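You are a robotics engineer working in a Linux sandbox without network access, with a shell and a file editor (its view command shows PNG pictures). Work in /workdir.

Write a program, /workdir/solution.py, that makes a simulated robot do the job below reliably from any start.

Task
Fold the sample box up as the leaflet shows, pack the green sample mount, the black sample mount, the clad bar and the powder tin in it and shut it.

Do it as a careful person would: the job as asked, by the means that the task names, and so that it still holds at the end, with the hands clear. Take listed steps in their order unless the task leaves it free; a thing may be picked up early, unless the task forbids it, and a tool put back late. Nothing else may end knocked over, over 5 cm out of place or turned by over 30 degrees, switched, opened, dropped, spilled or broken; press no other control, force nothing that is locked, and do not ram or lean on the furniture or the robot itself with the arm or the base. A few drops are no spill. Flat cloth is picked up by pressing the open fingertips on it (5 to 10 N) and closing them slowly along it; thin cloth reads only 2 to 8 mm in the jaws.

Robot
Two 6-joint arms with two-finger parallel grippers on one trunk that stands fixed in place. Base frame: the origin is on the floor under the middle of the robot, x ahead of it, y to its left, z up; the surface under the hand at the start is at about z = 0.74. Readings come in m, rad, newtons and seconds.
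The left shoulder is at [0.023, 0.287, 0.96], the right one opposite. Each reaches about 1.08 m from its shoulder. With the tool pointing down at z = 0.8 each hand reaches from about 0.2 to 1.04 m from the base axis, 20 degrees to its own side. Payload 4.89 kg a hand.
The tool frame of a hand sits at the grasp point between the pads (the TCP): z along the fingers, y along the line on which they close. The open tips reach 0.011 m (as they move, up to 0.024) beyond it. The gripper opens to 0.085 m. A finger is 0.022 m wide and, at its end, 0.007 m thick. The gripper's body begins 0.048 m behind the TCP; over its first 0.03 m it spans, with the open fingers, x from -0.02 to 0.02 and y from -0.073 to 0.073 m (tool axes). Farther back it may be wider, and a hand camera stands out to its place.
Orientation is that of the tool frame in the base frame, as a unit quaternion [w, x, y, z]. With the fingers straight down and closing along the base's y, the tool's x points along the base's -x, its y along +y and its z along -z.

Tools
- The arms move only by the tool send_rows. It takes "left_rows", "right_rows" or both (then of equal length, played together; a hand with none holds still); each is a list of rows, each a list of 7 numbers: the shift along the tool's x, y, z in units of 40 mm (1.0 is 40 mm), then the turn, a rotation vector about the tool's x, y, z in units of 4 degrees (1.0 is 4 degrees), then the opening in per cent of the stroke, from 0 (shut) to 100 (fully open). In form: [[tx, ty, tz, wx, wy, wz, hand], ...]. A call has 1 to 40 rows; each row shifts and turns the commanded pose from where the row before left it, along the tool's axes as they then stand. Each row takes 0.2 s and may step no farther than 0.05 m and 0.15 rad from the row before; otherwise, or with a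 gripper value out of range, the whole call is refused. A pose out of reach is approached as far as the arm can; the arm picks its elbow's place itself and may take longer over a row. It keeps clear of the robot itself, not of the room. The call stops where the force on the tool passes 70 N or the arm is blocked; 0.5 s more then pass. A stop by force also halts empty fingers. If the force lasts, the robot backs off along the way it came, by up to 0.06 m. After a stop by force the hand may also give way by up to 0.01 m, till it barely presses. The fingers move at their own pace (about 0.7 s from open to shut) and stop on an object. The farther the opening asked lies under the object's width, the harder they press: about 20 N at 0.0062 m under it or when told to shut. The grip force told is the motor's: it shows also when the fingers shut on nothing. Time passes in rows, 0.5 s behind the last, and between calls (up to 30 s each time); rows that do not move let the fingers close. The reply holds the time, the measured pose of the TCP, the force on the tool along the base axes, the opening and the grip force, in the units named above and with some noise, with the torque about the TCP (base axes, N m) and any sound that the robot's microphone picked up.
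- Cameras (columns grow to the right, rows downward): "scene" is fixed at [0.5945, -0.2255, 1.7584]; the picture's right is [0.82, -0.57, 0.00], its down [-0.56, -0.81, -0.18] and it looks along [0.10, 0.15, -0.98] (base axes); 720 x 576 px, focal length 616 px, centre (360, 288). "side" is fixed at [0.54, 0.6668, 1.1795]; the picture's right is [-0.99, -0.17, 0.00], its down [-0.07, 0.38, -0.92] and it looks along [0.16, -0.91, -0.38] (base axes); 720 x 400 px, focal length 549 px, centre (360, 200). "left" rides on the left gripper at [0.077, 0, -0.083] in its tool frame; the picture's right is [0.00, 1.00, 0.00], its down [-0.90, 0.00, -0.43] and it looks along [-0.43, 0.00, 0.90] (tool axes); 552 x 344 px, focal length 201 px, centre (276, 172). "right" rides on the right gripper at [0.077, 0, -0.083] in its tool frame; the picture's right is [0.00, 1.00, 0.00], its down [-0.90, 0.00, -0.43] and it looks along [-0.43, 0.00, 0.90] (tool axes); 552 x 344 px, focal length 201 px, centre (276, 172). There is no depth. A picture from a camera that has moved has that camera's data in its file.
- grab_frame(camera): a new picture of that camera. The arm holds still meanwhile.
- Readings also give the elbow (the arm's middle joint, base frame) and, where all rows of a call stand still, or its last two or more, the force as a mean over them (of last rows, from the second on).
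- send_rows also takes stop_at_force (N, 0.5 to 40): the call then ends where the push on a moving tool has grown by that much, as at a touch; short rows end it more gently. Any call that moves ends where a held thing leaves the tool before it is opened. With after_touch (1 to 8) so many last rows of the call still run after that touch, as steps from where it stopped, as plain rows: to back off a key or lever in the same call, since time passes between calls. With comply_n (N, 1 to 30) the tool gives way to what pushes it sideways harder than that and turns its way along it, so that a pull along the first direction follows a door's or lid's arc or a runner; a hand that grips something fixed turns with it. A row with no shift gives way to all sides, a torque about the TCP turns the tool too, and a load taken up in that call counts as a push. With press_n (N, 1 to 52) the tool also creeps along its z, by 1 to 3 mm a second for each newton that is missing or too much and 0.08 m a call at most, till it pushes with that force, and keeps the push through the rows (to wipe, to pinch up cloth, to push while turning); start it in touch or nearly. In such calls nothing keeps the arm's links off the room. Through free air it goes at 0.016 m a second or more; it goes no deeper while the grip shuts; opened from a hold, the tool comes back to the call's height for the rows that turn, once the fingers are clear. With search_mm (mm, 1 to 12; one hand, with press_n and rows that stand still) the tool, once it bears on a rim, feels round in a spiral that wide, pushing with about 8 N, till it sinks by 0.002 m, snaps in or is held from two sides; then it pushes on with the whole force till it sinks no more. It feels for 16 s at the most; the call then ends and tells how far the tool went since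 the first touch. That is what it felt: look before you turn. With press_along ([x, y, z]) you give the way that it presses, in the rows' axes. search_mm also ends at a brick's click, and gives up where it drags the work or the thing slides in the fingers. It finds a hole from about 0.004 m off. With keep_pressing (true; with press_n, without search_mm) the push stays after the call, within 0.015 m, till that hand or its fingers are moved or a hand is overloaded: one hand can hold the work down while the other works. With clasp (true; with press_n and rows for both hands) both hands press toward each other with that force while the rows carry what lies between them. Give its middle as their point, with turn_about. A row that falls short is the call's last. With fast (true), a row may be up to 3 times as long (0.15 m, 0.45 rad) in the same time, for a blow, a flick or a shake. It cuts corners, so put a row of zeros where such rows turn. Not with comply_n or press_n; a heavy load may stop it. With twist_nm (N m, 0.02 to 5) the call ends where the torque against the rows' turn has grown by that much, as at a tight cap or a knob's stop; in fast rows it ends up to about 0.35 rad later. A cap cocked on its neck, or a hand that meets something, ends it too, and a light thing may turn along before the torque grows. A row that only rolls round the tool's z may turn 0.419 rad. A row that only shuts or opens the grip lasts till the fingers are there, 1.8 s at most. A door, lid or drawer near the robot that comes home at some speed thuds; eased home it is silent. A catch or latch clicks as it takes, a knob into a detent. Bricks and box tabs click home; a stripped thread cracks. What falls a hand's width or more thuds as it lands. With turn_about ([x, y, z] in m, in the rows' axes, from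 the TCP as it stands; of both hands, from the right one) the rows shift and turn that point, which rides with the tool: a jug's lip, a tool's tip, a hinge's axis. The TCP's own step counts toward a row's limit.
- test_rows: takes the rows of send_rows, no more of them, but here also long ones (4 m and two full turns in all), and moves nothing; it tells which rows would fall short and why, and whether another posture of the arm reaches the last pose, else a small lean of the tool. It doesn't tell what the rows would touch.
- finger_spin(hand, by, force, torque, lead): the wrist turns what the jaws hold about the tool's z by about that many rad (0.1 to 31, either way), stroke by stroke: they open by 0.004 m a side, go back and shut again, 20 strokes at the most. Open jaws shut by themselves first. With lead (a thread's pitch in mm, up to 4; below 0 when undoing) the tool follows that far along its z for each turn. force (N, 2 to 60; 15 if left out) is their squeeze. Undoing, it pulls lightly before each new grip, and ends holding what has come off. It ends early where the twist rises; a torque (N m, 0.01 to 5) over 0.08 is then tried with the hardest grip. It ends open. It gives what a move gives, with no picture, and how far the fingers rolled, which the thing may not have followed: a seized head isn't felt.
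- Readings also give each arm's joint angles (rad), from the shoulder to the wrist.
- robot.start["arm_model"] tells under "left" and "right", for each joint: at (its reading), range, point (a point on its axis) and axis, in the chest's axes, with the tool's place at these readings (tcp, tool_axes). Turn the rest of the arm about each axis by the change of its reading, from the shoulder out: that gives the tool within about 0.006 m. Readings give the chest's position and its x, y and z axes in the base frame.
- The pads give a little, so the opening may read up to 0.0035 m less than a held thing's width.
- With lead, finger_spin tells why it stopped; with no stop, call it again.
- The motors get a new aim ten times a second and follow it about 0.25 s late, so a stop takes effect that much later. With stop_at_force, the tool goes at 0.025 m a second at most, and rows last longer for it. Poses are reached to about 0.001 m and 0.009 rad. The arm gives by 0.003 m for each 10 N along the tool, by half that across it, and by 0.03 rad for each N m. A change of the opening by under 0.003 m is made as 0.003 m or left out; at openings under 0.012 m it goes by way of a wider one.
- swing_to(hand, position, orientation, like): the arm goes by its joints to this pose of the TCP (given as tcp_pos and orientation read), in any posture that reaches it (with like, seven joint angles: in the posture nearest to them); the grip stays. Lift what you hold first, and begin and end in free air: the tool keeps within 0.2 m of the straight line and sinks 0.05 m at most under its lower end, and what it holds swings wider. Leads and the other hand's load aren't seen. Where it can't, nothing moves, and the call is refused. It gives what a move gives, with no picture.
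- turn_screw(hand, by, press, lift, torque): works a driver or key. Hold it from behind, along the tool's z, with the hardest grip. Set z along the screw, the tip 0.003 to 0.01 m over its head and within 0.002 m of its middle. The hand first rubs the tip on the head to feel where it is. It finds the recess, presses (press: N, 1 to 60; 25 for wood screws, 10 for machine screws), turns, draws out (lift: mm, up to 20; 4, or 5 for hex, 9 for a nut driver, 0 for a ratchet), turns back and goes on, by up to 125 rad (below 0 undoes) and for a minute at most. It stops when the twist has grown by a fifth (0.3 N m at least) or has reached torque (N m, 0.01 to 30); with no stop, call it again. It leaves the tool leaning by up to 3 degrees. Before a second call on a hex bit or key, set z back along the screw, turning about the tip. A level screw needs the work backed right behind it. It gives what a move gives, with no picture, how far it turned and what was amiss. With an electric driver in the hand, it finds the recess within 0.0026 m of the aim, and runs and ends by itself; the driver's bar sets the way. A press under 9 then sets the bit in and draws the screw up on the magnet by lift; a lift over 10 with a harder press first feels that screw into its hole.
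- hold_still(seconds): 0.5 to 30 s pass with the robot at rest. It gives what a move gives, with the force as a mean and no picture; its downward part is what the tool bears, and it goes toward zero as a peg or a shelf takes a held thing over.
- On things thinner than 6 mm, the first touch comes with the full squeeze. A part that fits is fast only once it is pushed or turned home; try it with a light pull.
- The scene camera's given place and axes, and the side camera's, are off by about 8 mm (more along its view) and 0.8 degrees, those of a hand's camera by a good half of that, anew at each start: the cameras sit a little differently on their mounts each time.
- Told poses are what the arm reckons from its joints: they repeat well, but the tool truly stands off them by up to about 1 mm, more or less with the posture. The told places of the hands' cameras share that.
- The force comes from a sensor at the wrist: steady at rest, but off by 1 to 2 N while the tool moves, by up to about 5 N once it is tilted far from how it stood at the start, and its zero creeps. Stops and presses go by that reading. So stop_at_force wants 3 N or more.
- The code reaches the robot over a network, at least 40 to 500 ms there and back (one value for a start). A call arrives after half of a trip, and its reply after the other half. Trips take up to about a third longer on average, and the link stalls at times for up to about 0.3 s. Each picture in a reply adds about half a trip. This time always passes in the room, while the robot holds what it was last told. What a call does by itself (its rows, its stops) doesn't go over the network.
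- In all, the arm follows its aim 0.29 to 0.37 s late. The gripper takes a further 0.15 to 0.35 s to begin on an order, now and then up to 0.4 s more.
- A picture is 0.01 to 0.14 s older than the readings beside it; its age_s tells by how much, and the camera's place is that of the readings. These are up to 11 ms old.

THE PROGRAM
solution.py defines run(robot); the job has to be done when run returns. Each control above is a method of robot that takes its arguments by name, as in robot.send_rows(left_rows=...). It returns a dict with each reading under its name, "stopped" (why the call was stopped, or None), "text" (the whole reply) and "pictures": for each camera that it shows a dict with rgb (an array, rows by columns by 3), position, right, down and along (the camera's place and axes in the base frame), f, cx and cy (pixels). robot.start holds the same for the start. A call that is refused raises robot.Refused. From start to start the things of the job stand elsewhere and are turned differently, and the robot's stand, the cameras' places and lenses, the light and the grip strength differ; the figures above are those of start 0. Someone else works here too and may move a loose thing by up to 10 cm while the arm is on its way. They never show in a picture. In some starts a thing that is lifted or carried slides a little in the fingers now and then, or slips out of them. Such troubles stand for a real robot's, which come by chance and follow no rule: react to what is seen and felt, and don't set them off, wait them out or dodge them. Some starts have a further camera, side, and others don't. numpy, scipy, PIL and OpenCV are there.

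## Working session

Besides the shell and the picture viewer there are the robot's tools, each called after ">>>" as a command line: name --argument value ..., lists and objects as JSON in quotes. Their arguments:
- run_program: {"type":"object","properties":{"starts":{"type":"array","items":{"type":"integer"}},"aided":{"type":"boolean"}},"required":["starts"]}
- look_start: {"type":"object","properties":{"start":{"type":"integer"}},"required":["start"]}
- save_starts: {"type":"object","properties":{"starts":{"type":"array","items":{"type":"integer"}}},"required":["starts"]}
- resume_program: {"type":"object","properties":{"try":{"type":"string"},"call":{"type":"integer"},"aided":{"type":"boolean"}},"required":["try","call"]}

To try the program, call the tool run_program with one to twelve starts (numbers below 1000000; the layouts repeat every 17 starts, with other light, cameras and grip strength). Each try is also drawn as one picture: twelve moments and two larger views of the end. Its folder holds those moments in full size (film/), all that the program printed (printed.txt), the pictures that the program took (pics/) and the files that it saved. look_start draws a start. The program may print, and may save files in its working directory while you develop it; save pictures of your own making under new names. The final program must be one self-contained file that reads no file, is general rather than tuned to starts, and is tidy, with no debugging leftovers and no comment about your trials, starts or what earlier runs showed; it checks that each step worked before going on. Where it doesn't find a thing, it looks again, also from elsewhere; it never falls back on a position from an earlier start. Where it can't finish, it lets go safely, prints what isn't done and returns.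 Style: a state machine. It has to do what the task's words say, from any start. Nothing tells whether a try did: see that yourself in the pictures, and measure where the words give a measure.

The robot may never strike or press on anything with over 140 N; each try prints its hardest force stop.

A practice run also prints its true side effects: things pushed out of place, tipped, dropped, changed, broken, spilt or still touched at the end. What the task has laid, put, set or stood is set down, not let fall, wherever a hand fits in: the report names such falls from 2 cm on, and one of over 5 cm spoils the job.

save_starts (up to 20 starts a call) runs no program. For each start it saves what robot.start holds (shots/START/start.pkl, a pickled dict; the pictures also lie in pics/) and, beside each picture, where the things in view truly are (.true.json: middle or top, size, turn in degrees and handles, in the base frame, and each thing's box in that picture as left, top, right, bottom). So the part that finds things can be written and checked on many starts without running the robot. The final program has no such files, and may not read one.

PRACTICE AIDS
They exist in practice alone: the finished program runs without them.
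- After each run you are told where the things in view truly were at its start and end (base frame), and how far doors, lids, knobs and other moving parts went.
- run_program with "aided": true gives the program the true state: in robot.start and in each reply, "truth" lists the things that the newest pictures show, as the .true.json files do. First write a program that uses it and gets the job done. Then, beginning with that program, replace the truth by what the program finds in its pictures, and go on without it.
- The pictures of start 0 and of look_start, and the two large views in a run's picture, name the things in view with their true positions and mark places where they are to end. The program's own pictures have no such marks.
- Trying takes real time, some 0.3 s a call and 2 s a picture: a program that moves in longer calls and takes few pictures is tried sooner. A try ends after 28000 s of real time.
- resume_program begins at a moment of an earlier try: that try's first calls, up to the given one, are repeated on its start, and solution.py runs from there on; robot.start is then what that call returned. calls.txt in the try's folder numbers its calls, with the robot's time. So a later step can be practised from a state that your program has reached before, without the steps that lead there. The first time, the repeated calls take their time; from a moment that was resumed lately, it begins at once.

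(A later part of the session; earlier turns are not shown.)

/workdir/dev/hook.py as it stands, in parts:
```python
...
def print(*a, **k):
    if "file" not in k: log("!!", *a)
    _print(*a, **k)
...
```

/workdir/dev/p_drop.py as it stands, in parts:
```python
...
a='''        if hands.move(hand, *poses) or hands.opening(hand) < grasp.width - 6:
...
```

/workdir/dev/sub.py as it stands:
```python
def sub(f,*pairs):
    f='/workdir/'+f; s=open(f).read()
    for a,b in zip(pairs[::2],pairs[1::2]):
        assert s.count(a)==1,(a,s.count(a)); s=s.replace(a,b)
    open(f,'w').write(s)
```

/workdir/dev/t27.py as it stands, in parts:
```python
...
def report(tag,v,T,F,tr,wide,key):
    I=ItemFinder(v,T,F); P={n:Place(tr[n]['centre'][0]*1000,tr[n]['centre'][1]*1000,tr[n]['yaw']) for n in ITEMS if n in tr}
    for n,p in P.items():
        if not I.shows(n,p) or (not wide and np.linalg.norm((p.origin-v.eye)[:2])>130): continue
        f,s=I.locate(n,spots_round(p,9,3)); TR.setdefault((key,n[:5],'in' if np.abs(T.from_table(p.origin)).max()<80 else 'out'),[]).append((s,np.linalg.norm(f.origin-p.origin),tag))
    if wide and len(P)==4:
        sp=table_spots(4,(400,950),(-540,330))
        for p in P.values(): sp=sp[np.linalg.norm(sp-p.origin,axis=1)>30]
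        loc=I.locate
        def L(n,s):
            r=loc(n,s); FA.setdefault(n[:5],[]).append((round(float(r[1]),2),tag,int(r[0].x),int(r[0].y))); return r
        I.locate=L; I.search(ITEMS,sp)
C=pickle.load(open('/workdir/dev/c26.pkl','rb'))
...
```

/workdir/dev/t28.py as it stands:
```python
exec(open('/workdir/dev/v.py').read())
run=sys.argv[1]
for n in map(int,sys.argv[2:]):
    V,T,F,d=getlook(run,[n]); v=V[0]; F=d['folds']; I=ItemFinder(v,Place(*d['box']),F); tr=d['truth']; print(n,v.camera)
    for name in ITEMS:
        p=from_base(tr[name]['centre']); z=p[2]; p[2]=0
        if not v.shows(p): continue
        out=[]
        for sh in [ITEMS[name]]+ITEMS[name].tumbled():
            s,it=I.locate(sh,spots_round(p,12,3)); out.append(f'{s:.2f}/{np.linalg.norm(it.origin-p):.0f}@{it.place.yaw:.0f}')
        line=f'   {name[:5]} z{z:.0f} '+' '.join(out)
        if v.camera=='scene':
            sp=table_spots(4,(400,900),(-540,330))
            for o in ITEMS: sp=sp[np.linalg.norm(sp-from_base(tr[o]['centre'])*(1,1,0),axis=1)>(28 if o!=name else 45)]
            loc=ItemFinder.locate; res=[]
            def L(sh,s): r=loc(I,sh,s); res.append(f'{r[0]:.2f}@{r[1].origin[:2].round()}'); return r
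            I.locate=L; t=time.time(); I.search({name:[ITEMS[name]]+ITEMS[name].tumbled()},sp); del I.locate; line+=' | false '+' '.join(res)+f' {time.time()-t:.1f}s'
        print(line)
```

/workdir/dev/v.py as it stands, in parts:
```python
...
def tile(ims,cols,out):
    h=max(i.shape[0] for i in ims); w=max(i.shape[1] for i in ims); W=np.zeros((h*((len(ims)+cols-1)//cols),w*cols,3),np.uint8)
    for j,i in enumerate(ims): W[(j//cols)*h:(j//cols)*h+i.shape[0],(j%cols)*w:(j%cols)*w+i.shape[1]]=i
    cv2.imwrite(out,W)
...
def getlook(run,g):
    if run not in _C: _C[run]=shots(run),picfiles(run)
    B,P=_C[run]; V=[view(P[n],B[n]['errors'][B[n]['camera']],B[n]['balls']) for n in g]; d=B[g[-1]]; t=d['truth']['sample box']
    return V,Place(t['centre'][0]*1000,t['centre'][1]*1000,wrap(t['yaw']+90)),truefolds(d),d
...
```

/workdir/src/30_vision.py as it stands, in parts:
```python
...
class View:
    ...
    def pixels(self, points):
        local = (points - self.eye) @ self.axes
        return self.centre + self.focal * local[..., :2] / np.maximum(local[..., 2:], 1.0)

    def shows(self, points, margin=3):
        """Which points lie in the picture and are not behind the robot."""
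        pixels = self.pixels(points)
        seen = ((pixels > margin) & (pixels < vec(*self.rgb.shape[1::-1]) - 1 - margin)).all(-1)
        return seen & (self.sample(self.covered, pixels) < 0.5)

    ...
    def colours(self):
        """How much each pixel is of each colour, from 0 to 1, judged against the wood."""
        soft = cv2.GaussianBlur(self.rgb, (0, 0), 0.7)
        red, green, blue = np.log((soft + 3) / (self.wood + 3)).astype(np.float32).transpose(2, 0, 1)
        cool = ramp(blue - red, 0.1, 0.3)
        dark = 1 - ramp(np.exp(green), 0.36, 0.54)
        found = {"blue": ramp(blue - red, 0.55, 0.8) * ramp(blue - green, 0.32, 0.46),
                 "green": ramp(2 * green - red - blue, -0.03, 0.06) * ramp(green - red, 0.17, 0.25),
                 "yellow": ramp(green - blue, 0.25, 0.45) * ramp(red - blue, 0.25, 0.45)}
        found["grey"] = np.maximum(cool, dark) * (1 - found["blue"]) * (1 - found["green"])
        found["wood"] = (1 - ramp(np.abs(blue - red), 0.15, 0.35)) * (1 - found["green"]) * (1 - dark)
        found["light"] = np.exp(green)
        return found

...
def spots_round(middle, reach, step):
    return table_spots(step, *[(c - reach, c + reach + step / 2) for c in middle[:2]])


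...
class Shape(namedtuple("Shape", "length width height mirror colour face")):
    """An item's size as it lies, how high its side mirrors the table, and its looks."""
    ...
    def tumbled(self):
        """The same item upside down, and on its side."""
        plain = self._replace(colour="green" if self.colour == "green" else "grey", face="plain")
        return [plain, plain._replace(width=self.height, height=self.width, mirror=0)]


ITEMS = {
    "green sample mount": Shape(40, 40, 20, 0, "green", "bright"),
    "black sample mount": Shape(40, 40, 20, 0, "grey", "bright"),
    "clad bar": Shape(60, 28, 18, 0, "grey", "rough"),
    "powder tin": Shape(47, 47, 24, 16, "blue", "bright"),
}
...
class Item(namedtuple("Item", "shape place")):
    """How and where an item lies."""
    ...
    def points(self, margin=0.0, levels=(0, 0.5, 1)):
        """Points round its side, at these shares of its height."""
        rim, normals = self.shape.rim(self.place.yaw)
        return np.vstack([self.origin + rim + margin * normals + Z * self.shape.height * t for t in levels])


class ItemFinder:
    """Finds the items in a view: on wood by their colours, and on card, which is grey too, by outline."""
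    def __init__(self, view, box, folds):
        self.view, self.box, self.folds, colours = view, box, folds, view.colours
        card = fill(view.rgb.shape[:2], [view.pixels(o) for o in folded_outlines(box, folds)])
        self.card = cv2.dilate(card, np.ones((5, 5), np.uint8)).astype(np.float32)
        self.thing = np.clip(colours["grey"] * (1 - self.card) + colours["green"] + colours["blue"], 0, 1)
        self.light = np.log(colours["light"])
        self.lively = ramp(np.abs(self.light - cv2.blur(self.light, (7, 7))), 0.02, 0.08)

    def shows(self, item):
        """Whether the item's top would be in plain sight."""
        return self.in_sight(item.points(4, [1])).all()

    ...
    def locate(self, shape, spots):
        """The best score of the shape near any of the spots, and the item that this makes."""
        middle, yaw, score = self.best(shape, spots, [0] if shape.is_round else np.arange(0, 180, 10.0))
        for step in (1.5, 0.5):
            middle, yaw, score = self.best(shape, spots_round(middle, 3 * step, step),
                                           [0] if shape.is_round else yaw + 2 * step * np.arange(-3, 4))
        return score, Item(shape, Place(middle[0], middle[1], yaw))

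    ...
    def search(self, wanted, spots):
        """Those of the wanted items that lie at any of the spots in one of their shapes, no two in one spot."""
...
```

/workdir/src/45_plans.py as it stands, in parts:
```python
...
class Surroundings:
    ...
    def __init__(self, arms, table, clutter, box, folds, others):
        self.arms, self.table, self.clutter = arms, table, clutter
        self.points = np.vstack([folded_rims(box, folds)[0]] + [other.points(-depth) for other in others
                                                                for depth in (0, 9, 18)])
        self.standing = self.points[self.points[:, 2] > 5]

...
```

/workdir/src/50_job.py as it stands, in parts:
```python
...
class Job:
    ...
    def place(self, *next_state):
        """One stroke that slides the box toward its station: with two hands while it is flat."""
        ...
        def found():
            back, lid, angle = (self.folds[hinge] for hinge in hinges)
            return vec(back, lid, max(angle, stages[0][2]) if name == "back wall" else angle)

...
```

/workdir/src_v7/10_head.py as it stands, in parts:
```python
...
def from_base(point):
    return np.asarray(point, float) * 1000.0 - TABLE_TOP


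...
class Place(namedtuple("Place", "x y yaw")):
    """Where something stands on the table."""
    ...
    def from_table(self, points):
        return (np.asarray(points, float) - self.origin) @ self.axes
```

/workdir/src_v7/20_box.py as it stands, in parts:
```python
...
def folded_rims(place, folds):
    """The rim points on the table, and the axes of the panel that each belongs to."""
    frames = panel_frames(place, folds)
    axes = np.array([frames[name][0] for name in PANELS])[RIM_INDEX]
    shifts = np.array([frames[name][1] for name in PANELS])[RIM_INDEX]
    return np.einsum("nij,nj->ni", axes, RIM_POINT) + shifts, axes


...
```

View /workdir/a.png

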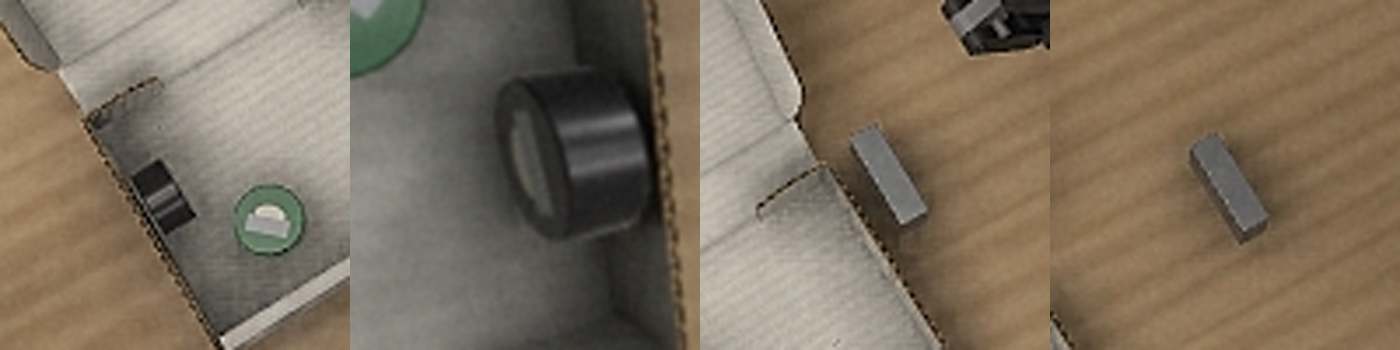

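```bash
cd /workdir && python3 - <<'E'
exec(open('dev/sub.py').read())
sub('src/30_vision.py','''        found["light"] = np.exp(green)
''','''        found["light"], found["dark"] = np.exp(green), dark
''','''        self.thing = np.clip(colours["grey"] * (1 - self.card) + colours["green"] + colours["blue"], 0, 1)
''','''        grey = np.where(self.card, colours["dark"], colours["grey"])
        self.thing = np.clip(grey + colours["green"] + colours["blue"], 0, 1)
''')
sub('src/45_plans.py','''        self.points = np.vstack([folded_rims(box, folds)[0]] + [other.points(-depth) for other in others
                                                                for depth in (0, 9, 18)])
''','''        solids = [other.points(-depth) for other in others for depth in (0, 9, 18)]
        self.points = np.vstack([folded_rims(box, folds)[0], *solids])
''')
s=open('dev/t27.py').read()
s=s.replace("if not I.shows(n,p) or","if not I.shows(Item(ITEMS[n],p)) or").replace("f,s=I.locate(n,spots_round(p,9,3))","s,f=I.locate(ITEMS[n],spots_round(p,9,3))")
s=s.replace("FA.setdefault(n[:5],[]).append((round(float(r[1]),2),tag,int(r[0].x),int(r[0].y)))","FA.setdefault(key+str(n[:1]+n[4:5]),[]).append((round(float(r[0]),2),tag,int(r[1].place.x),int(r[1].place.y)))").replace("I.search(ITEMS,sp)","I.search({n:[ITEMS[n]] for n in ITEMS},sp)")
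open('dev/t27.py','w').write(s)
E
(python3 dev/t27.py > o2.txt 2>&1 &  (python3 dev/t28.py 060_start109 401 405 | grep -v "powde\|green"; python3 dev/t28.py 059_start109 444 457) > o1.txt; wait); cat o1.txt o2.txt; grep "^==" runs/056_start104/log.txt | cut -c1-70 | tail -9
```

```text
401 scene
   black z23 0.23/6@0 0.28/6@0 0.54/4@9 | false 0.32@[841. 126.] 0.27@[841. 126.] 0.32@[834. 128.] 1.2s
   clad  z9 0.99/3@64 0.84/3@64 0.67/2@63 | false 0.34@[838. 139.] 0.32@[838. 139.] 0.32@[833. 138.] 3.3s
405 left
   black z23 0.28/6@0 0.33/6@0 0.76/5@160
444 scene
   green z13 0.82/3@0 0.70/3@0 0.59/6@69 | false 0.14@[ 818. -539.] 0.12@[ 818. -539.] 0.19@[ 810. -518.] 1.1s
   black z23 0.20/6@0 0.24/6@0 0.77/6@9 | false 0.32@[840. 124.] 0.27@[840. 124.] 0.47@[466. -67.] 1.2s
   clad  z12 0.82/0@89 0.70/0@89 0.72/7@80 | false 0.34@[838. 138.] 0.32@[838. 138.] 0.32@[833. 138.] 3.9s
   powde z12 0.00/25@0 0.81/2@0 0.40/7@39 | false 0.08@[ 814. -530.] 0.27@[836. 126.] 0.59@[568. -56.] 1.7s
457 right
   green z13 0.97/4@0 0.82/4@0 0.80/6@82
   black z23 0.07/16@0 0.08/16@0 0.62/11@33
   clad  z12 0.95/1@91 0.83/2@91 0.82/4@92
   powde z12 0.01/12@0 0.53/5@0 0.35/10@70
run black in 47 med 1.00 low [(0.91, '107:387'), (0.93, '107:403'), (0.97, '108:437')] err 1.8 2.9
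run black out 44 med 0.86 low [(0.73, 'rt9:13'), (0.75, 't10:13'), (0.75, 't10:28')] err 1.5 3.0
run clad  in 28 med 0.90 low [(0.43, '104:449'), (0.45, '104:435'), (0.49, '101:353')] err 2.1 7.6
run clad  out 62 med 0.97 low [(0.68, 'rt4:443'), (0.68, 'rt4:430'), (0.69, 'rt4:27')] err 1.9 3.2
run green in 61 med 1.00 low [(0.97, '101:385'), (0.98, '101:353'), (0.98, '101:341')] err 1.1 2.1
run green out 29 med 0.97 low [(0.94, 't15:440'), (0.94, '103:13'), (0.94, '103:360')] err 1.8 3.0
run powde in 12 med 0.92 low [(0.84, '108:437'), (0.88, 'rt3:474'), (0.89, '109:426')] err 1.1 1.6
run powde out 77 med 0.90 low [(0.85, 't15:452'), (0.85, 't15:465'), (0.85, 't15:480')] err 1.1 1.6
start black out 47 med 0.89 low [(0.66, 's19'), (0.66, 's12'), (0.72, 's9')] err 1.1 2.5
start clad  out 45 med 0.96 low [(0.53, 's9'), (0.63, 's31'), (0.86, 's33')] err 2.7 5.0
start green out 45 med 0.98 low [(0.79, 's142'), (0.95, 's149'), (0.96, 's22')] err 1.8 3.9
start powde out 54 med 0.88 low [(0.64, 's150'), (0.66, 's143'), (0.79, 's7')] err 1.6 3.5
false start(40, 'green') [(0.38, 's10', 678, 288), (0.34, 's154', 590, 328), (0.33, 's5', 514, -341), (0.33, 's25', 772, 316), (0.33, 's19', 756, 100)]
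false start(40, 'grey') [(0.46, 's25', 551, -406), (0.44, 's31', 461, -350), (0.44, 's143', 658, -251), (0.42, 's17', 719, -311), (0.4, 's150', 575, 324)]
false start(60, 'grey') [(0.76, 's149', 583, 70), (0.75, 's155', 559, 121), (0.72, 's146', 488, -517), (0.69, 's136', 555, -422), (0.67, 's30', 728, 195)]
false start(47, 'blue') [(0.32, 's10', 674, 283), (0.25, 's25', 771, 299), (0.25, 's15', 556, 270), (0.24, 's19', 746, 90), (0.24, 's19', 746, 90)]
false run(40, 'green') [(0.22, 'rt9:384', 790, 242), (0.07, 't10:402', 810, -430), (0.07, 't10:402', 810, -430), (0.07, '104:449', 605, -142), (0.07, '104:435', 605, -142)]
false run(40, 'grey') [(0.39, 'rt9:384', 742, -457), (0.37, 't10:402', 708, 166), (0.37, 't10:402', 708, 166), (0.37, '109:426', 944, -358), (0.36, '109:391', 945, -358)]
false run(60, 'grey') [(0.65, '107:387', 631, -150), (0.62, 'rt4:499', 528, -151), (0.61, '107:437', 631, -151), (0.6, '107:403', 633, -150), (0.6, '103:398', 626, -144)]
false run(47, 'blue') [(0.09, '100:528', 642, -160), (0.07, 'rt4:499', 488, -146), (0.07, 'rt4:499', 488, -146), (0.07, '110:413', 520, -156), (0.07, '109:426', 525, -152)]
== after #382 next ('place', 'pack', 'green sample mount') box [ 598.6
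== after #396 next ('pack', 'green sample mount') box [ 642.  -149.7  
== after #408 next ('pack', 'black sample mount') box [ 642.5 -150.   
== after #420 next ('pack', 'clad bar') box [ 642.5 -150.1    4.7] cpu
== after #433 next ('pack', 'powder tin') box [ 642.5 -150.1    4.7] c
== after #447 next ('pack', 'powder tin') box [ 642.5 -150.1    4.7] c
== after #459 next ('squeeze_flap',) box [ 642.5 -150.1    4.7] cpu 10
== after #483 next ('shut',) box [ 642.5 -150.2    4.6] cpu 110 true r
== after #516 next None box [ 640.8 -146.1    4.3] cpu 120 true rfe:90
```

```bash
cd /workdir && cat > dev/t25.py <<'E'
exec(open('/workdir/dev/v.py').read())
V,T,F,d=getlook('060_start109',[401]); v=V[0]; I=ItemFinder(v,Place(*d['box']),d['folds']); p=from_base(d['truth']['black sample mount']['centre'])*(1,1,0)
print(T.from_table(p),v.eye,v.wood); x,y=v.pixels(p+20*Z).astype(int); print(v.colours['light'][y-10:y+11:2,x-10:x+11:2])
ims=[]
for sh in (ITEMS['black sample mount'].tumbled()[1],Shape(36,20,30,0,'grey','plain'),Shape(37,20,34,8,'grey','plain')):
    s,it=I.locate(sh,spots_round(p,12,3)); print(sh,s,T.from_table(it.origin),it.place.yaw)
    rim,normals=sh.rim(it.place.yaw); top=it.origin+rim+Z*sh.height; facing=np.einsum('nk,nk->n',v.eye-top,normals)>0; edge=top-Z*(sh.height-sh.mirror)*facing[:,None]
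    row=[]
    for im in (v.rgb[:,:,::-1],np.dstack([I.thing*255]*3)):
        c=cv2.resize(im[y-25:y+25,x-25:x+25].astype(np.uint8),None,fx=5,fy=5,interpolation=cv2.INTER_NEAREST)
        for e in v.pixels(edge): cv2.circle(c,tuple(((e-(x-25,y-25)+.5)*5).astype(int)),2,(0,0,255),-1)
        ims.append(c)
tile(ims,6,'/workdir/a.png')
E
python3 dev/t25.py
```

```text
[15.32 75.74  0.  ] [ 335.36 -118.   1056.24] [144.52 118.46  87.89]
[[0.65 0.64 0.67 0.75 0.71 0.77 0.91 0.93 0.95 1.02 1.1 ]
 [0.63 0.66 0.65 0.47 0.26 0.36 0.93 0.96 0.99 1.01 1.08]
 [0.6  0.58 0.34 0.29 0.27 0.27 0.56 0.94 0.99 1.   1.03]
 [0.57 0.32 0.28 0.29 0.28 0.31 0.38 0.86 0.91 0.97 1.01]
 [0.54 0.48 0.27 0.29 0.34 0.53 0.85 0.64 0.91 0.93 0.95]
 [0.67 0.53 0.34 0.43 0.76 0.86 0.75 0.5  0.69 0.92 0.91]
 [0.69 0.46 0.6  0.8  0.81 0.65 0.43 0.52 0.51 0.85 0.88]
 [0.83 0.6  0.42 0.55 0.49 0.44 0.58 0.47 0.31 0.54 0.9 ]
 [0.84 0.82 0.49 0.49 0.55 0.53 0.34 0.28 0.27 0.27 0.78]
 [0.87 0.88 0.61 0.36 0.54 0.27 0.26 0.25 0.35 0.67 0.83]
 [0.88 0.86 0.84 0.64 0.48 0.39 0.28 0.55 0.71 0.8  0.82]]
Shape(length=40, width=20, height=40, mirror=0, colour='grey', face='plain') 0.5360350056145434 [17.87 78.2   0.  ] 9.0
Shape(length=36, width=20, height=30, mirror=0, colour='grey', face='plain') 0.85 [16.34 76.73  0.  ] -5.0
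Shape(length=37, width=20, height=34, mirror=8, colour='grey', face='plain') 0.85 [14.35 77.26  0.  ] -1.0
```

View /workdir/a.png

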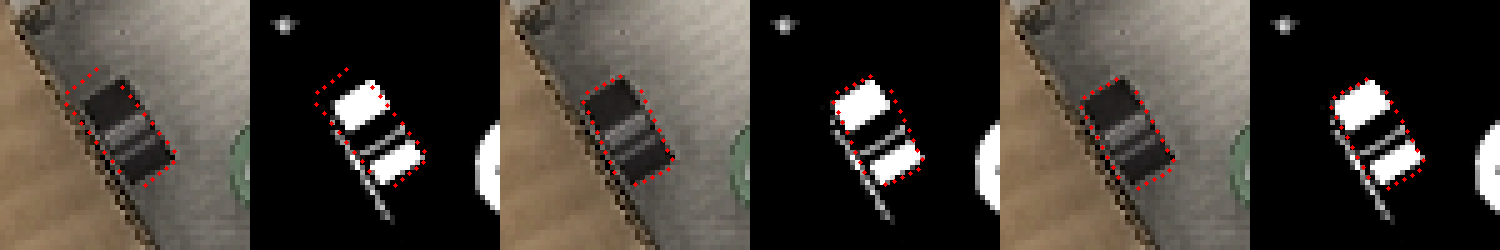

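```bash
cd /workdir && ls src src_v6 src_v7 dev && wc -l src/* && diff -r src_v7 src
```

```text
dev:
base0.py
build.py
c26.pkl
dry.py
final_v1.py
hook.py
kin.py
lg.sh
lib.py
mk.sh
mont.py
p_ajar.py
p_caught.py
p_drop.py
rect.py
sub.py
t1.py
t10.py
t11.py
t12.py
t13.py
t14.py
t15.py
t16.py
t17.py
t18.py
t19.py
t2.py
t20.py
t21.py
t22.py
t23.py
t24.py
t25.py
t26.py
t27.py
t28.py
t3.py
t4.py
t5.py
t6.py
t7.py
t8.py
t9.py
util.py
v.py

src:
10_head.py
20_box.py
30_vision.py
40_robot.py
45_plans.py
50_job.py

src_v6:
10_head.py
20_box.py
30_vision.py
40_robot.py
45_plans.py
50_job.py

src_v7:
10_head.py
20_box.py
30_vision.py
40_robot.py
45_plans.py
50_job.py
   87 src/10_head.py
  105 src/20_box.py
  486 src/30_vision.py
  251 src/40_robot.py
  131 src/45_plans.py
  879 src/50_job.py
 1939 total
diff -r src_v7/30_vision.py src/30_vision.py
82c82
<         found["light"] = np.exp(green)
---
>         found["light"], found["dark"] = np.exp(green), dark
347,348c347
<     ours += [cv2.convexHull(view.pixels(item_points(name, place, 4)).astype(np.float32))[:, 0]
<              for name, place in items.items()]
---
>     ours += [cv2.convexHull(view.pixels(item.points(4)).astype(np.float32))[:, 0] for item in items]
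356,357c355,356
< class Item(namedtuple("Item", "length width height mirror colour bright_middle slot")):
<     """Its size, how high its side mirrors the table, its looks, and its place in the box."""
---
> class Shape(namedtuple("Shape", "length width height mirror colour face")):
>     """An item's size as it lies, how high its side mirrors the table, and its looks."""
362a362,377
>     def rim(self, yaw):
>         """Points round the footprint, about its middle, and the outward normals there."""
>         if self.is_round:
>             normals = np.array([heading(angle) for angle in range(0, 360, 15)])
>             return normals * self.width / 2, normals
>         rim = [(s * X * self.length / 2 + t * Y * self.width, s * X)
>                for s in (1, -1) for t in np.linspace(-0.35, 0.35, 5)]
>         rim += [(s * Y * self.width / 2 + t * X * self.length, s * Y)
>                 for s in (1, -1) for t in np.linspace(-0.42, 0.42, 8)]
>         return np.array(rim).transpose(1, 0, 2) @ turn(Z, yaw).T
> 
>     def tumbled(self):
>         """The same item upside down, and on its side."""
>         plain = self._replace(colour="green" if self.colour == "green" else "grey", face="plain")
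>         return [plain, plain._replace(width=self.height, height=self.width, mirror=0)]
> 
365,368c380,383
<     "green sample mount": Item(40, 40, 20, 0, "green", True, (-24, 34)),
<     "black sample mount": Item(40, 40, 20, 0, "grey", True, (30, 34)),
<     "clad bar": Item(60, 28, 18, 0, "grey", False, (32, -33)),
<     "powder tin": Item(47, 47, 24, 16, "blue", True, (-23, -33)),
---
>     "green sample mount": Shape(40, 40, 20, 0, "green", "bright"),
>     "black sample mount": Shape(40, 40, 20, 0, "grey", "bright"),
>     "clad bar": Shape(60, 28, 18, 0, "grey", "rough"),
>     "powder tin": Shape(47, 47, 24, 16, "blue", "bright"),
369a385,389
> PACKING = dict(zip(ITEMS, [(-24, 34), (30, 34), (32, -33), (-23, -33)]))
> 
> 
> class Item(namedtuple("Item", "shape place")):
>     """How and where an item lies."""
370a391,393
>     @property
>     def origin(self):
>         return self.place.origin
372,387c395,398
< def item_rim(item, yaw):
<     """Points round the item's footprint, about its middle, and the outward normals there."""
<     if item.is_round:
<         normals = np.array([heading(angle) for angle in range(0, 360, 15)])
<         return normals * item.width / 2, normals
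<     rim = [(s * X * item.length / 2 + t * Y * item.width, s * X)
<            for s in (1, -1) for t in np.linspace(-0.35, 0.35, 5)]
<     rim += [(s * Y * item.width / 2 + t * X * item.length, s * Y)
<             for s in (1, -1) for t in np.linspace(-0.42, 0.42, 8)]
<     return np.array(rim).transpose(1, 0, 2) @ turn(Z, yaw).T
< 
< 
< def item_points(name, place, margin=0.0):
<     """Points on the side of an item, at its foot, half way up and at its top."""
<     rim, normals = item_rim(ITEMS[name], place.yaw)
<     return np.vstack([place.origin + rim + margin * normals + Z * ITEMS[name].height * t for t in (0, 0.5, 1)])
---
>     def points(self, margin=0.0, levels=(0, 0.5, 1)):
>         """Points round its side, at these shares of its height."""
>         rim, normals = self.shape.rim(self.place.yaw)
>         return np.vstack([self.origin + rim + margin * normals + Z * self.shape.height * t for t in levels])
397c408,409
<         self.thing = np.clip(colours["grey"] * (1 - self.card) + colours["green"] + colours["blue"], 0, 1)
---
>         grey = np.where(self.card, colours["dark"], colours["grey"])
>         self.thing = np.clip(grey + colours["green"] + colours["blue"], 0, 1)
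401,404c413,415
<     def shows(self, name, place):
<         """Whether the item's top would be in plain sight there."""
<         rim, normals = item_rim(ITEMS[name], place.yaw)
<         return self.in_sight(place.origin + rim + 4 * normals + Z * ITEMS[name].height).all()
---
>     def shows(self, item):
>         """Whether the item's top would be in plain sight."""
>         return self.in_sight(item.points(4, [1])).all()
409,410c420,421
<     def scores(self, item, middles, yaw):
<         """How well the item would fit the picture at each of these places."""
---
>     def scores(self, shape, middles, yaw):
>         """How well the shape would fit the picture at each of these places."""
412,415c423,426
<         rim, normals = item_rim(item, yaw)
<         top = middles[:, None] + rim + Z * item.height
<         facing = np.einsum("mnk,nk->mn", view.eye - top, normals) > 0
<         edge = top - Z * (item.height - item.mirror) * facing[..., None]
---
>         rim, normals = shape.rim(yaw)
>         top = middles[:, None] + Z * shape.height
>         facing = np.einsum("mnk,nk->mn", view.eye - top - rim, normals) > 0
>         edge = top + rim - Z * (shape.height - shape.mirror) * facing[..., None]
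420a432
>         weakest = np.sort(np.where(seen, contrast, 0.5), 1)[:, :6].mean(1)
423,432c435,448
<         outline = 0.8 * steps.max(0) + 0.2 * steps[1]
<         face = middles[:, None] + rim[::2] * 0.45 + Z * item.height
<         on_card = (view.at(self.card, edge).mean(1) > 0.2) * ramp(view.at(self.lively, face).mean(1), 0.1, 0.3)
<         weakest = np.sort(np.where(seen, contrast, 0.5), 1)[:, :6].mean(1)
<         shape = np.maximum(0.75 * (contrast * share).sum(1) + 0.25 * weakest,
<                            on_card * ramp((outline * share).sum(1), 0.55, 1.0))
<         own = view.at(view.colours[item.colour], top - 3.5 * normals).mean(1)
<         middle = view.at(view.colours["light"], middles[:, None] + rim[::4] / 5 + Z * item.height).mean(1)
<         bright = ramp(middle, 0.85, 1.15)
<         return np.minimum(own / 0.6, 1) * shape * (0.7 + 0.3 * bright if item.bright_middle else 1 - 0.1 * bright)
---
>         outline = ramp(((0.8 * steps.max(0) + 0.2 * steps[1]) * share).sum(1), 0.55, 1.0)
>         if shape.face != "plain":
>             outline *= ramp(view.at(self.lively, top + 0.45 * rim[::2]).mean(1), 0.1, 0.3)
>         form = np.maximum(0.75 * (contrast * share).sum(1) + 0.25 * weakest,
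>                           outline * (view.at(self.card, edge).mean(1) > 0.2))
>         own = view.at(view.colours[shape.colour], top + rim - 3.5 * normals).mean(1)
>         bright = ramp(view.at(view.colours["light"], top + rim[::4] / 5).mean(1), 0.85, 1.15)
>         face = {"bright": 0.7 + 0.3 * bright, "rough": 1 - 0.1 * bright, "plain": 0.85}[shape.face]
>         return np.minimum(own / 0.6, 1) * form * face * ~self.cuts_wall(top + rim)
> 
>     def cuts_wall(self, rims):
>         """Which of the rims would lie partly within the box's walls and partly without."""
>         within = (np.abs(self.box.from_table(rims)[..., :2] - (2, 0)) < (72, 91)).all(-1)
>         return within.any(1) & ~within.all(1) & (self.folds["front wall"] > 70)
434,435c450,451
<     def best(self, item, middles, yaws):
<         scores = np.array([self.scores(item, middles, yaw) for yaw in yaws])
---
>     def best(self, shape, middles, yaws):
>         scores = np.array([self.scores(shape, middles, yaw) for yaw in yaws])
439,442c455,457
<     def locate(self, name, spots):
<         """The best place for the item near any of the spots, and its score."""
<         item = ITEMS[name]
<         middle, yaw, score = self.best(item, spots, [0] if item.is_round else np.arange(0, 180, 10.0))
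---
>     def locate(self, shape, spots):
>         """The best score of the shape near any of the spots, and the item that this makes."""
>         middle, yaw, score = self.best(shape, spots, [0] if shape.is_round else np.arange(0, 180, 10.0))
444,450c459,465
<             middle, yaw, score = self.best(item, spots_round(middle, 3 * step, step),
<                                            [0] if item.is_round else yaw + 2 * step * np.arange(-3, 4))
<         return Place(middle[0], middle[1], yaw), score
< 
<     def near(self, name, place):
<         """Where the item is, if it is about where it was taken to be."""
<         found, score = self.locate(name, spots_round(place, 9, 3))
---
>             middle, yaw, score = self.best(shape, spots_round(middle, 3 * step, step),
>                                            [0] if shape.is_round else yaw + 2 * step * np.arange(-3, 4))
>         return score, Item(shape, Place(middle[0], middle[1], yaw))
> 
>     def near(self, item):
>         """The item as it lies, if it is about where it was taken to be."""
>         score, found = self.locate(item.shape, spots_round(item.place, 9, 3))
453,454c468,469
<     def search(self, names, spots):
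<         """Those of the items that stand at any of the spots, no two of them in one."""
---
>     def search(self, wanted, spots):
>         """Those of the wanted items that lie at any of the spots in one of their shapes, no two in one spot."""
455a471,472
>         plain = any(shape.face == "plain" for shapes in wanted.values() for shape in shapes)
>         marks = self.thing + self.card * (1 if plain else self.lively)
457c474
<         spots = spots[view.at(self.thing + self.card * self.lively, spots[:, None] + 13 * ring + 20 * Z).mean(1) > 0.35]
---
>         spots = spots[view.at(marks, spots[:, None] + 13 * ring + 20 * Z).mean(1) > 0.35]
461,463c478,481
<             located = {name: self.locate(name, spots) for name in names if name not in found}
<             located = {name: fit for name, fit in located.items() if fit[1] > 0.48}
<             if not located:
---
>             fits = [(*self.locate(shape, spots), name) for name in wanted if name not in found
>                     for shape in wanted[name]]
>             fits = [fit for fit in fits if fit[0] > 0.48]
>             if not fits:
465,467c483,485
<             name = max(located, key=lambda n: located[n][1] + (ITEMS[n].colour != "grey"))
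<             found[name] = located[name][0]
<             spots = spots[np.linalg.norm(spots - found[name].origin, axis=1) > 30]
---
>             _, item, name = max(fits, key=lambda fit: fit[0] + (fit[1].shape.colour != "grey"))
>             found[name] = item
>             spots = spots[np.linalg.norm(spots - item.origin, axis=1) > 30]
diff -r src_v7/45_plans.py src/45_plans.py
6a7
> UNDER_LID = 32.0
77c78
< def grasps(name, leans):
---
> def grasps(shape, leans):
79,81c80,81
<     item = ITEMS[name]
<     if item.is_round:
<         ways = [(item.width, camera) for camera in range(0, 360, 15)]
---
>     if shape.is_round:
>         ways = [(shape.width, camera) for camera in range(0, 360, 15)]
83c83
<         ways = [(item.width, 0), (item.width, 180), (item.length, 90), (item.length, 270)]
---
>         ways = [(shape.width, 0), (shape.width, 180), (shape.length, 90), (shape.length, 270)]
92c92,93
<         self.points = np.vstack([folded_rims(box, folds)[0]] + [item_points(*other) for other in others.items()])
---
>         solids = [other.points(-depth) for other in others for depth in (0, 9, 18)]
>         self.points = np.vstack([folded_rims(box, folds)[0], *solids])
diff -r src_v7/50_job.py src/50_job.py
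48c48
<     TRIES = {"place": 14, "pack": 7, "find_items": 8, "lock_front": 5}
---
>     TRIES = {"place": 14, "pack": 10, "find_items": 8, "lock_front": 5}
58,59c58
<         self.faint = set()
<         self.done = set()
---
>         self.faint, self.fallen, self.done = set(), set(), set()
93,94c92,93
<             for name, place in self.items.items():
<                 if room.distance(item_points(name, place)).min() < 4 and self.visits["park", name] < 4:
---
>             for name, item in self.items.items():
>                 if room.distance(item.points()).min() < 4 and self.visits["park", name] < 4:
143a143,145
>     def others(self, *names):
>         return [item for name, item in self.items.items() if name not in names]
> 
200,201c202,204
<             x, y, _ = place.to_table(self.box.from_table(self.items[name].origin))
<             self.items[name] = Place(x, y, self.items[name].yaw + place.yaw - self.box.yaw)
---
>             shape, was = self.items[name]
>             x, y, _ = place.to_table(self.box.from_table(was.origin))
>             self.items[name] = Item(shape, Place(x, y, was.yaw + place.yaw - self.box.yaw))
210,213c213,216
<         for name, place in self.items.items():
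<             if name not in names:
<                 spots = spots[np.linalg.norm(spots - place.origin, axis=1) > 28]
<         found = ItemFinder(view, self.box, self.folds).search(names, spots)
---
>         for other in self.others(*names):
>             spots = spots[np.linalg.norm(spots - other.origin, axis=1) > 28]
>         wanted = {name: [ITEMS[name]] + ITEMS[name].tumbled() * (name in self.fallen) for name in names}
>         found = ItemFinder(view, self.box, self.folds).search(wanted, spots)
224,225c227,228
<         for name, place in list(self.items.items()):
<             found = finder.near(name, place)
---
>         for name, item in list(self.items.items()):
>             found = finder.near(item)
228c231
<             elif not found and finder.shows(name, place):
---
>             elif not found and finder.shows(item):
234c237
<         self.clutter = find_clutter(scene, self.table, self.box, self.folds, self.items)
---
>         self.clutter = find_clutter(scene, self.table, self.box, self.folds, self.items.values())
292c295
<             self.clutter = find_clutter(self.view("scene"), self.table, self.box, self.folds, self.items)
---
>             self.clutter = find_clutter(self.view("scene"), self.table, self.box, self.folds, self.items.values())
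570,571c573
<         others = {other: place for other, place in self.items.items() if other != name}
<         return Surroundings(self.hands.arms, self.table, self.clutter, self.box, self.folds, others)
---
>         return Surroundings(self.hands.arms, self.table, self.clutter, self.box, self.folds, self.others(name))
575c577
<         front, wall, line = self.table
---
>         (front, wall, line), item = self.table, self.items[name]
577,582c579,582
<         room = np.minimum(self.room_needed().distance(spots) - ITEMS[name].length / 2 + 35,
<                           self.clutter.distance(spots) - 15)
<         for other, place in self.items.items():
<             if other != name:
<                 room = np.minimum(room, np.linalg.norm(spots - place.origin, axis=1) - 35)
<         far = np.linalg.norm(spots - self.items[name].origin, axis=1)
---
>         room = np.min([self.room_needed().distance(spots) - item.shape.length / 2 + 35,
>                        self.clutter.distance(spots) - 15,
>                        *[np.linalg.norm(spots - other.origin, axis=1) - 35 for other in self.others(name)]], 0)
>         far = np.linalg.norm(spots - item.origin, axis=1)
590c590
<         place, spot = self.items[name], self.parking_spot(name)
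---
>         (shape, place), spot = self.items[name], self.parking_spot(name)
594c594
<              grasp_cost(grasp, place, self.box)) for grasp in grasps(name, (0, 12, -12, 24, -24, 34, -34))])
---
>              grasp_cost(grasp, place, self.box)) for grasp in grasps(shape, (0, 12, -12, 24, -24, 34, -34))])
601,608c601,609
<         """Slides an item that no grasp fits into the open, with shut fingertips pressed on its top."""
<         hands, item, place, around = self.hands, ITEMS[name], self.items[name], self.surroundings(name)
<         top, options = Z * (self.ground(place) + item.height), []
<         for toward, hand, side in product(range(0, 360, 30), HANDS, (1, -1)):
<             pull = 70 * heading(toward)
<             pose = tip_pose(TABLE, place.origin + top, down(toward + 90 * side, 45, toward), 0, (0, 7 * side, 0))
<             room = around.table_room(place.origin + np.outer((0.4, 0.7, 1), pull))
<             if room.min() > item.length / 2 + 3:
---
>         """Draws an item into the open with shut fingertips pressed on its top. One on its rim tips over."""
>         hands, (shape, place), around = self.hands, self.items[name], self.surroundings(name)
>         top, options = place.origin + Z * (self.ground(place) + shape.height), []
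>         headings = (place.yaw + 90, place.yaw - 90) if shape.height > UNDER_LID else range(0, 360, 30)
>         for toward, hand, side in product(headings, HANDS, (1, -1)):
>             pull = (32 if self.in_box(name) else 70) * heading(toward)
>             pose = tip_pose(TABLE, top, down(toward + 90 * side, 45, toward), 0, (0, 7 * side, 0))
>             room = around.table_room(place.origin + np.outer((0, 0.4, 0.7, 1), pull))
>             if room[1:].min() > min(room[0], shape.length / 2) + 3:
610c611
<                 options.append(((hand, pose, pull), hand, poses, -room[-1] / 4))
---
>                 options.append(((hand, pose, pull), hand, poses, -room[-1] / 2))
617,619c618,620
<             hands.lower(**{hand: pose._replace(point=pose.point + found.origin - place.origin + 7 * Z)})
<             if not hands.feel(hand, -12 * Z):
<                 del self.items[name]
---
>             del self.items[name]
>             hands.lower(**{hand: pose._replace(point=pose.point + found.origin + 56 * Z - top)})
>             if not hands.feel(hand, (top[2] - 62) * Z):
623d623
<             self.items[name] = Place(*(found.origin + pull)[:2], found.yaw)
628,637c628,635
<         item = ITEMS[name]
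<         spots = table_spots(2, (-64 + item.width / 2, 69 - item.width / 2),
<                             (-76 + item.length / 2, 77 - item.length / 2))
<         cost = np.linalg.norm(spots[:, :2] - item.slot, axis=1)
<         rim = spots[:, None] + item_rim(item, 90)[0]
<         for other, place in self.items.items():
<             if other != name and self.in_box(other):
<                 taken = self.box.from_table(item_points(other, place)[:24])
<                 gap = np.linalg.norm(rim[:, :, None] - taken, axis=3).min((1, 2))
<                 cost += 100 * np.maximum(6 - gap, 0)
---
>         shape = self.items[name].shape
>         spots = table_spots(2, (-64 + shape.width / 2, 69 - shape.width / 2),
>                             (-76 + shape.length / 2, 77 - shape.length / 2))
>         cost = np.linalg.norm(spots[:, :2] - PACKING[name], axis=1)
>         rim = spots[:, None] + shape.rim(90)[0]
>         for other in self.others(name):
>             gap = np.linalg.norm(rim[:, :, None] - self.box.from_table(other.points(0, [0])), axis=3).min((1, 2))
>             cost += 100 * np.maximum(6 - gap, 0)
640,645c638,640
<     def pack(self, name):
<         """Sets an item down on the box's floor."""
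<         self.overview()
<         if name not in self.items or self.packed(name):
<             return
<         place, (x, y, _), options = self.items[name], self.slot(name), []
---
>     def packing_moves(self, name):
>         """The ways of taking an item to its slot, as options to choose from. It comes in over a side."""
>         (shape, place), (x, y, _) = self.items[name], self.slot(name)
648,649c643,644
<         for grasp in grasps(name, [0]):
<             for yaw in np.array((180, 90, 270)) - grasp.camera if ITEMS[name].is_round else (90, 270):
---
>         for grasp in grasps(shape, [0]):
>             for yaw in np.array((180, 90, 270)) - grasp.camera if shape.is_round else (90, 270):
656,658c651,660
<                 options.append(((grasp, way), grasp.hand, poses, grasp_cost(grasp, place, self.box) + twist / 40))
<         choice = self.surroundings(name).choose(options)
<         if self.in_box(name) and (choice is None or self.visits["pack", name] > 4):
---
>                 yield (grasp, way), grasp.hand, poses, grasp_cost(grasp, place, self.box) + twist / 40
> 
>     def pack(self, name):
>         """Sets an item down on the box's floor. One that has fallen in is taken up and set down anew."""
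>         self.overview()
>         if name not in self.items or self.packed(name):
>             return
>         on_rim = self.items[name].shape.height > UNDER_LID
>         choice = None if on_rim else self.surroundings(name).choose(list(self.packing_moves(name)))
>         if self.in_box(name) and self.visits["pack", name] > 7:
660,662c662
<         elif choice is None:
<             self.park(name)
<         else:
---
>         elif choice:
663a664,667
>         elif on_rim or self.in_box(name):
>             self.draw_out(name)
>         else:
>             self.park(name)
670c674
<         planned = self.items[name]
---
>         shape, planned = self.items[name]
673,676c677,680
<         place = ItemFinder(self.view(hand), self.box, self.folds).near(name, planned)
<         if place:
<             turned = (not ITEMS[name].is_round) * ((place.yaw - planned.yaw + 90) % 180 - 90)
<             return place._replace(yaw=planned.yaw + turned)
---
>         found = ItemFinder(self.view(hand), self.box, self.folds).near(self.items[name])
>         if found:
>             turned = (not shape.is_round) * ((found.place.yaw - planned.yaw + 90) % 180 - 90)
>             return found.place._replace(yaw=planned.yaw + turned)
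686c690
<         place = self.approach(name, hand, grasp_pose(grasp, self.items[name], 75, 18))
---
>         place = self.approach(name, hand, grasp_pose(grasp, self.items[name].place, 75, 18))
688a693
>         shape, _ = self.items.pop(name)
693d697
<             del self.items[name]
699c703
<             del self.items[name]
---
>             self.fallen.add(name)
702c706
<         self.items[name] = way[-1]
---
>         self.items[name] = Item(shape, way[-1])
```

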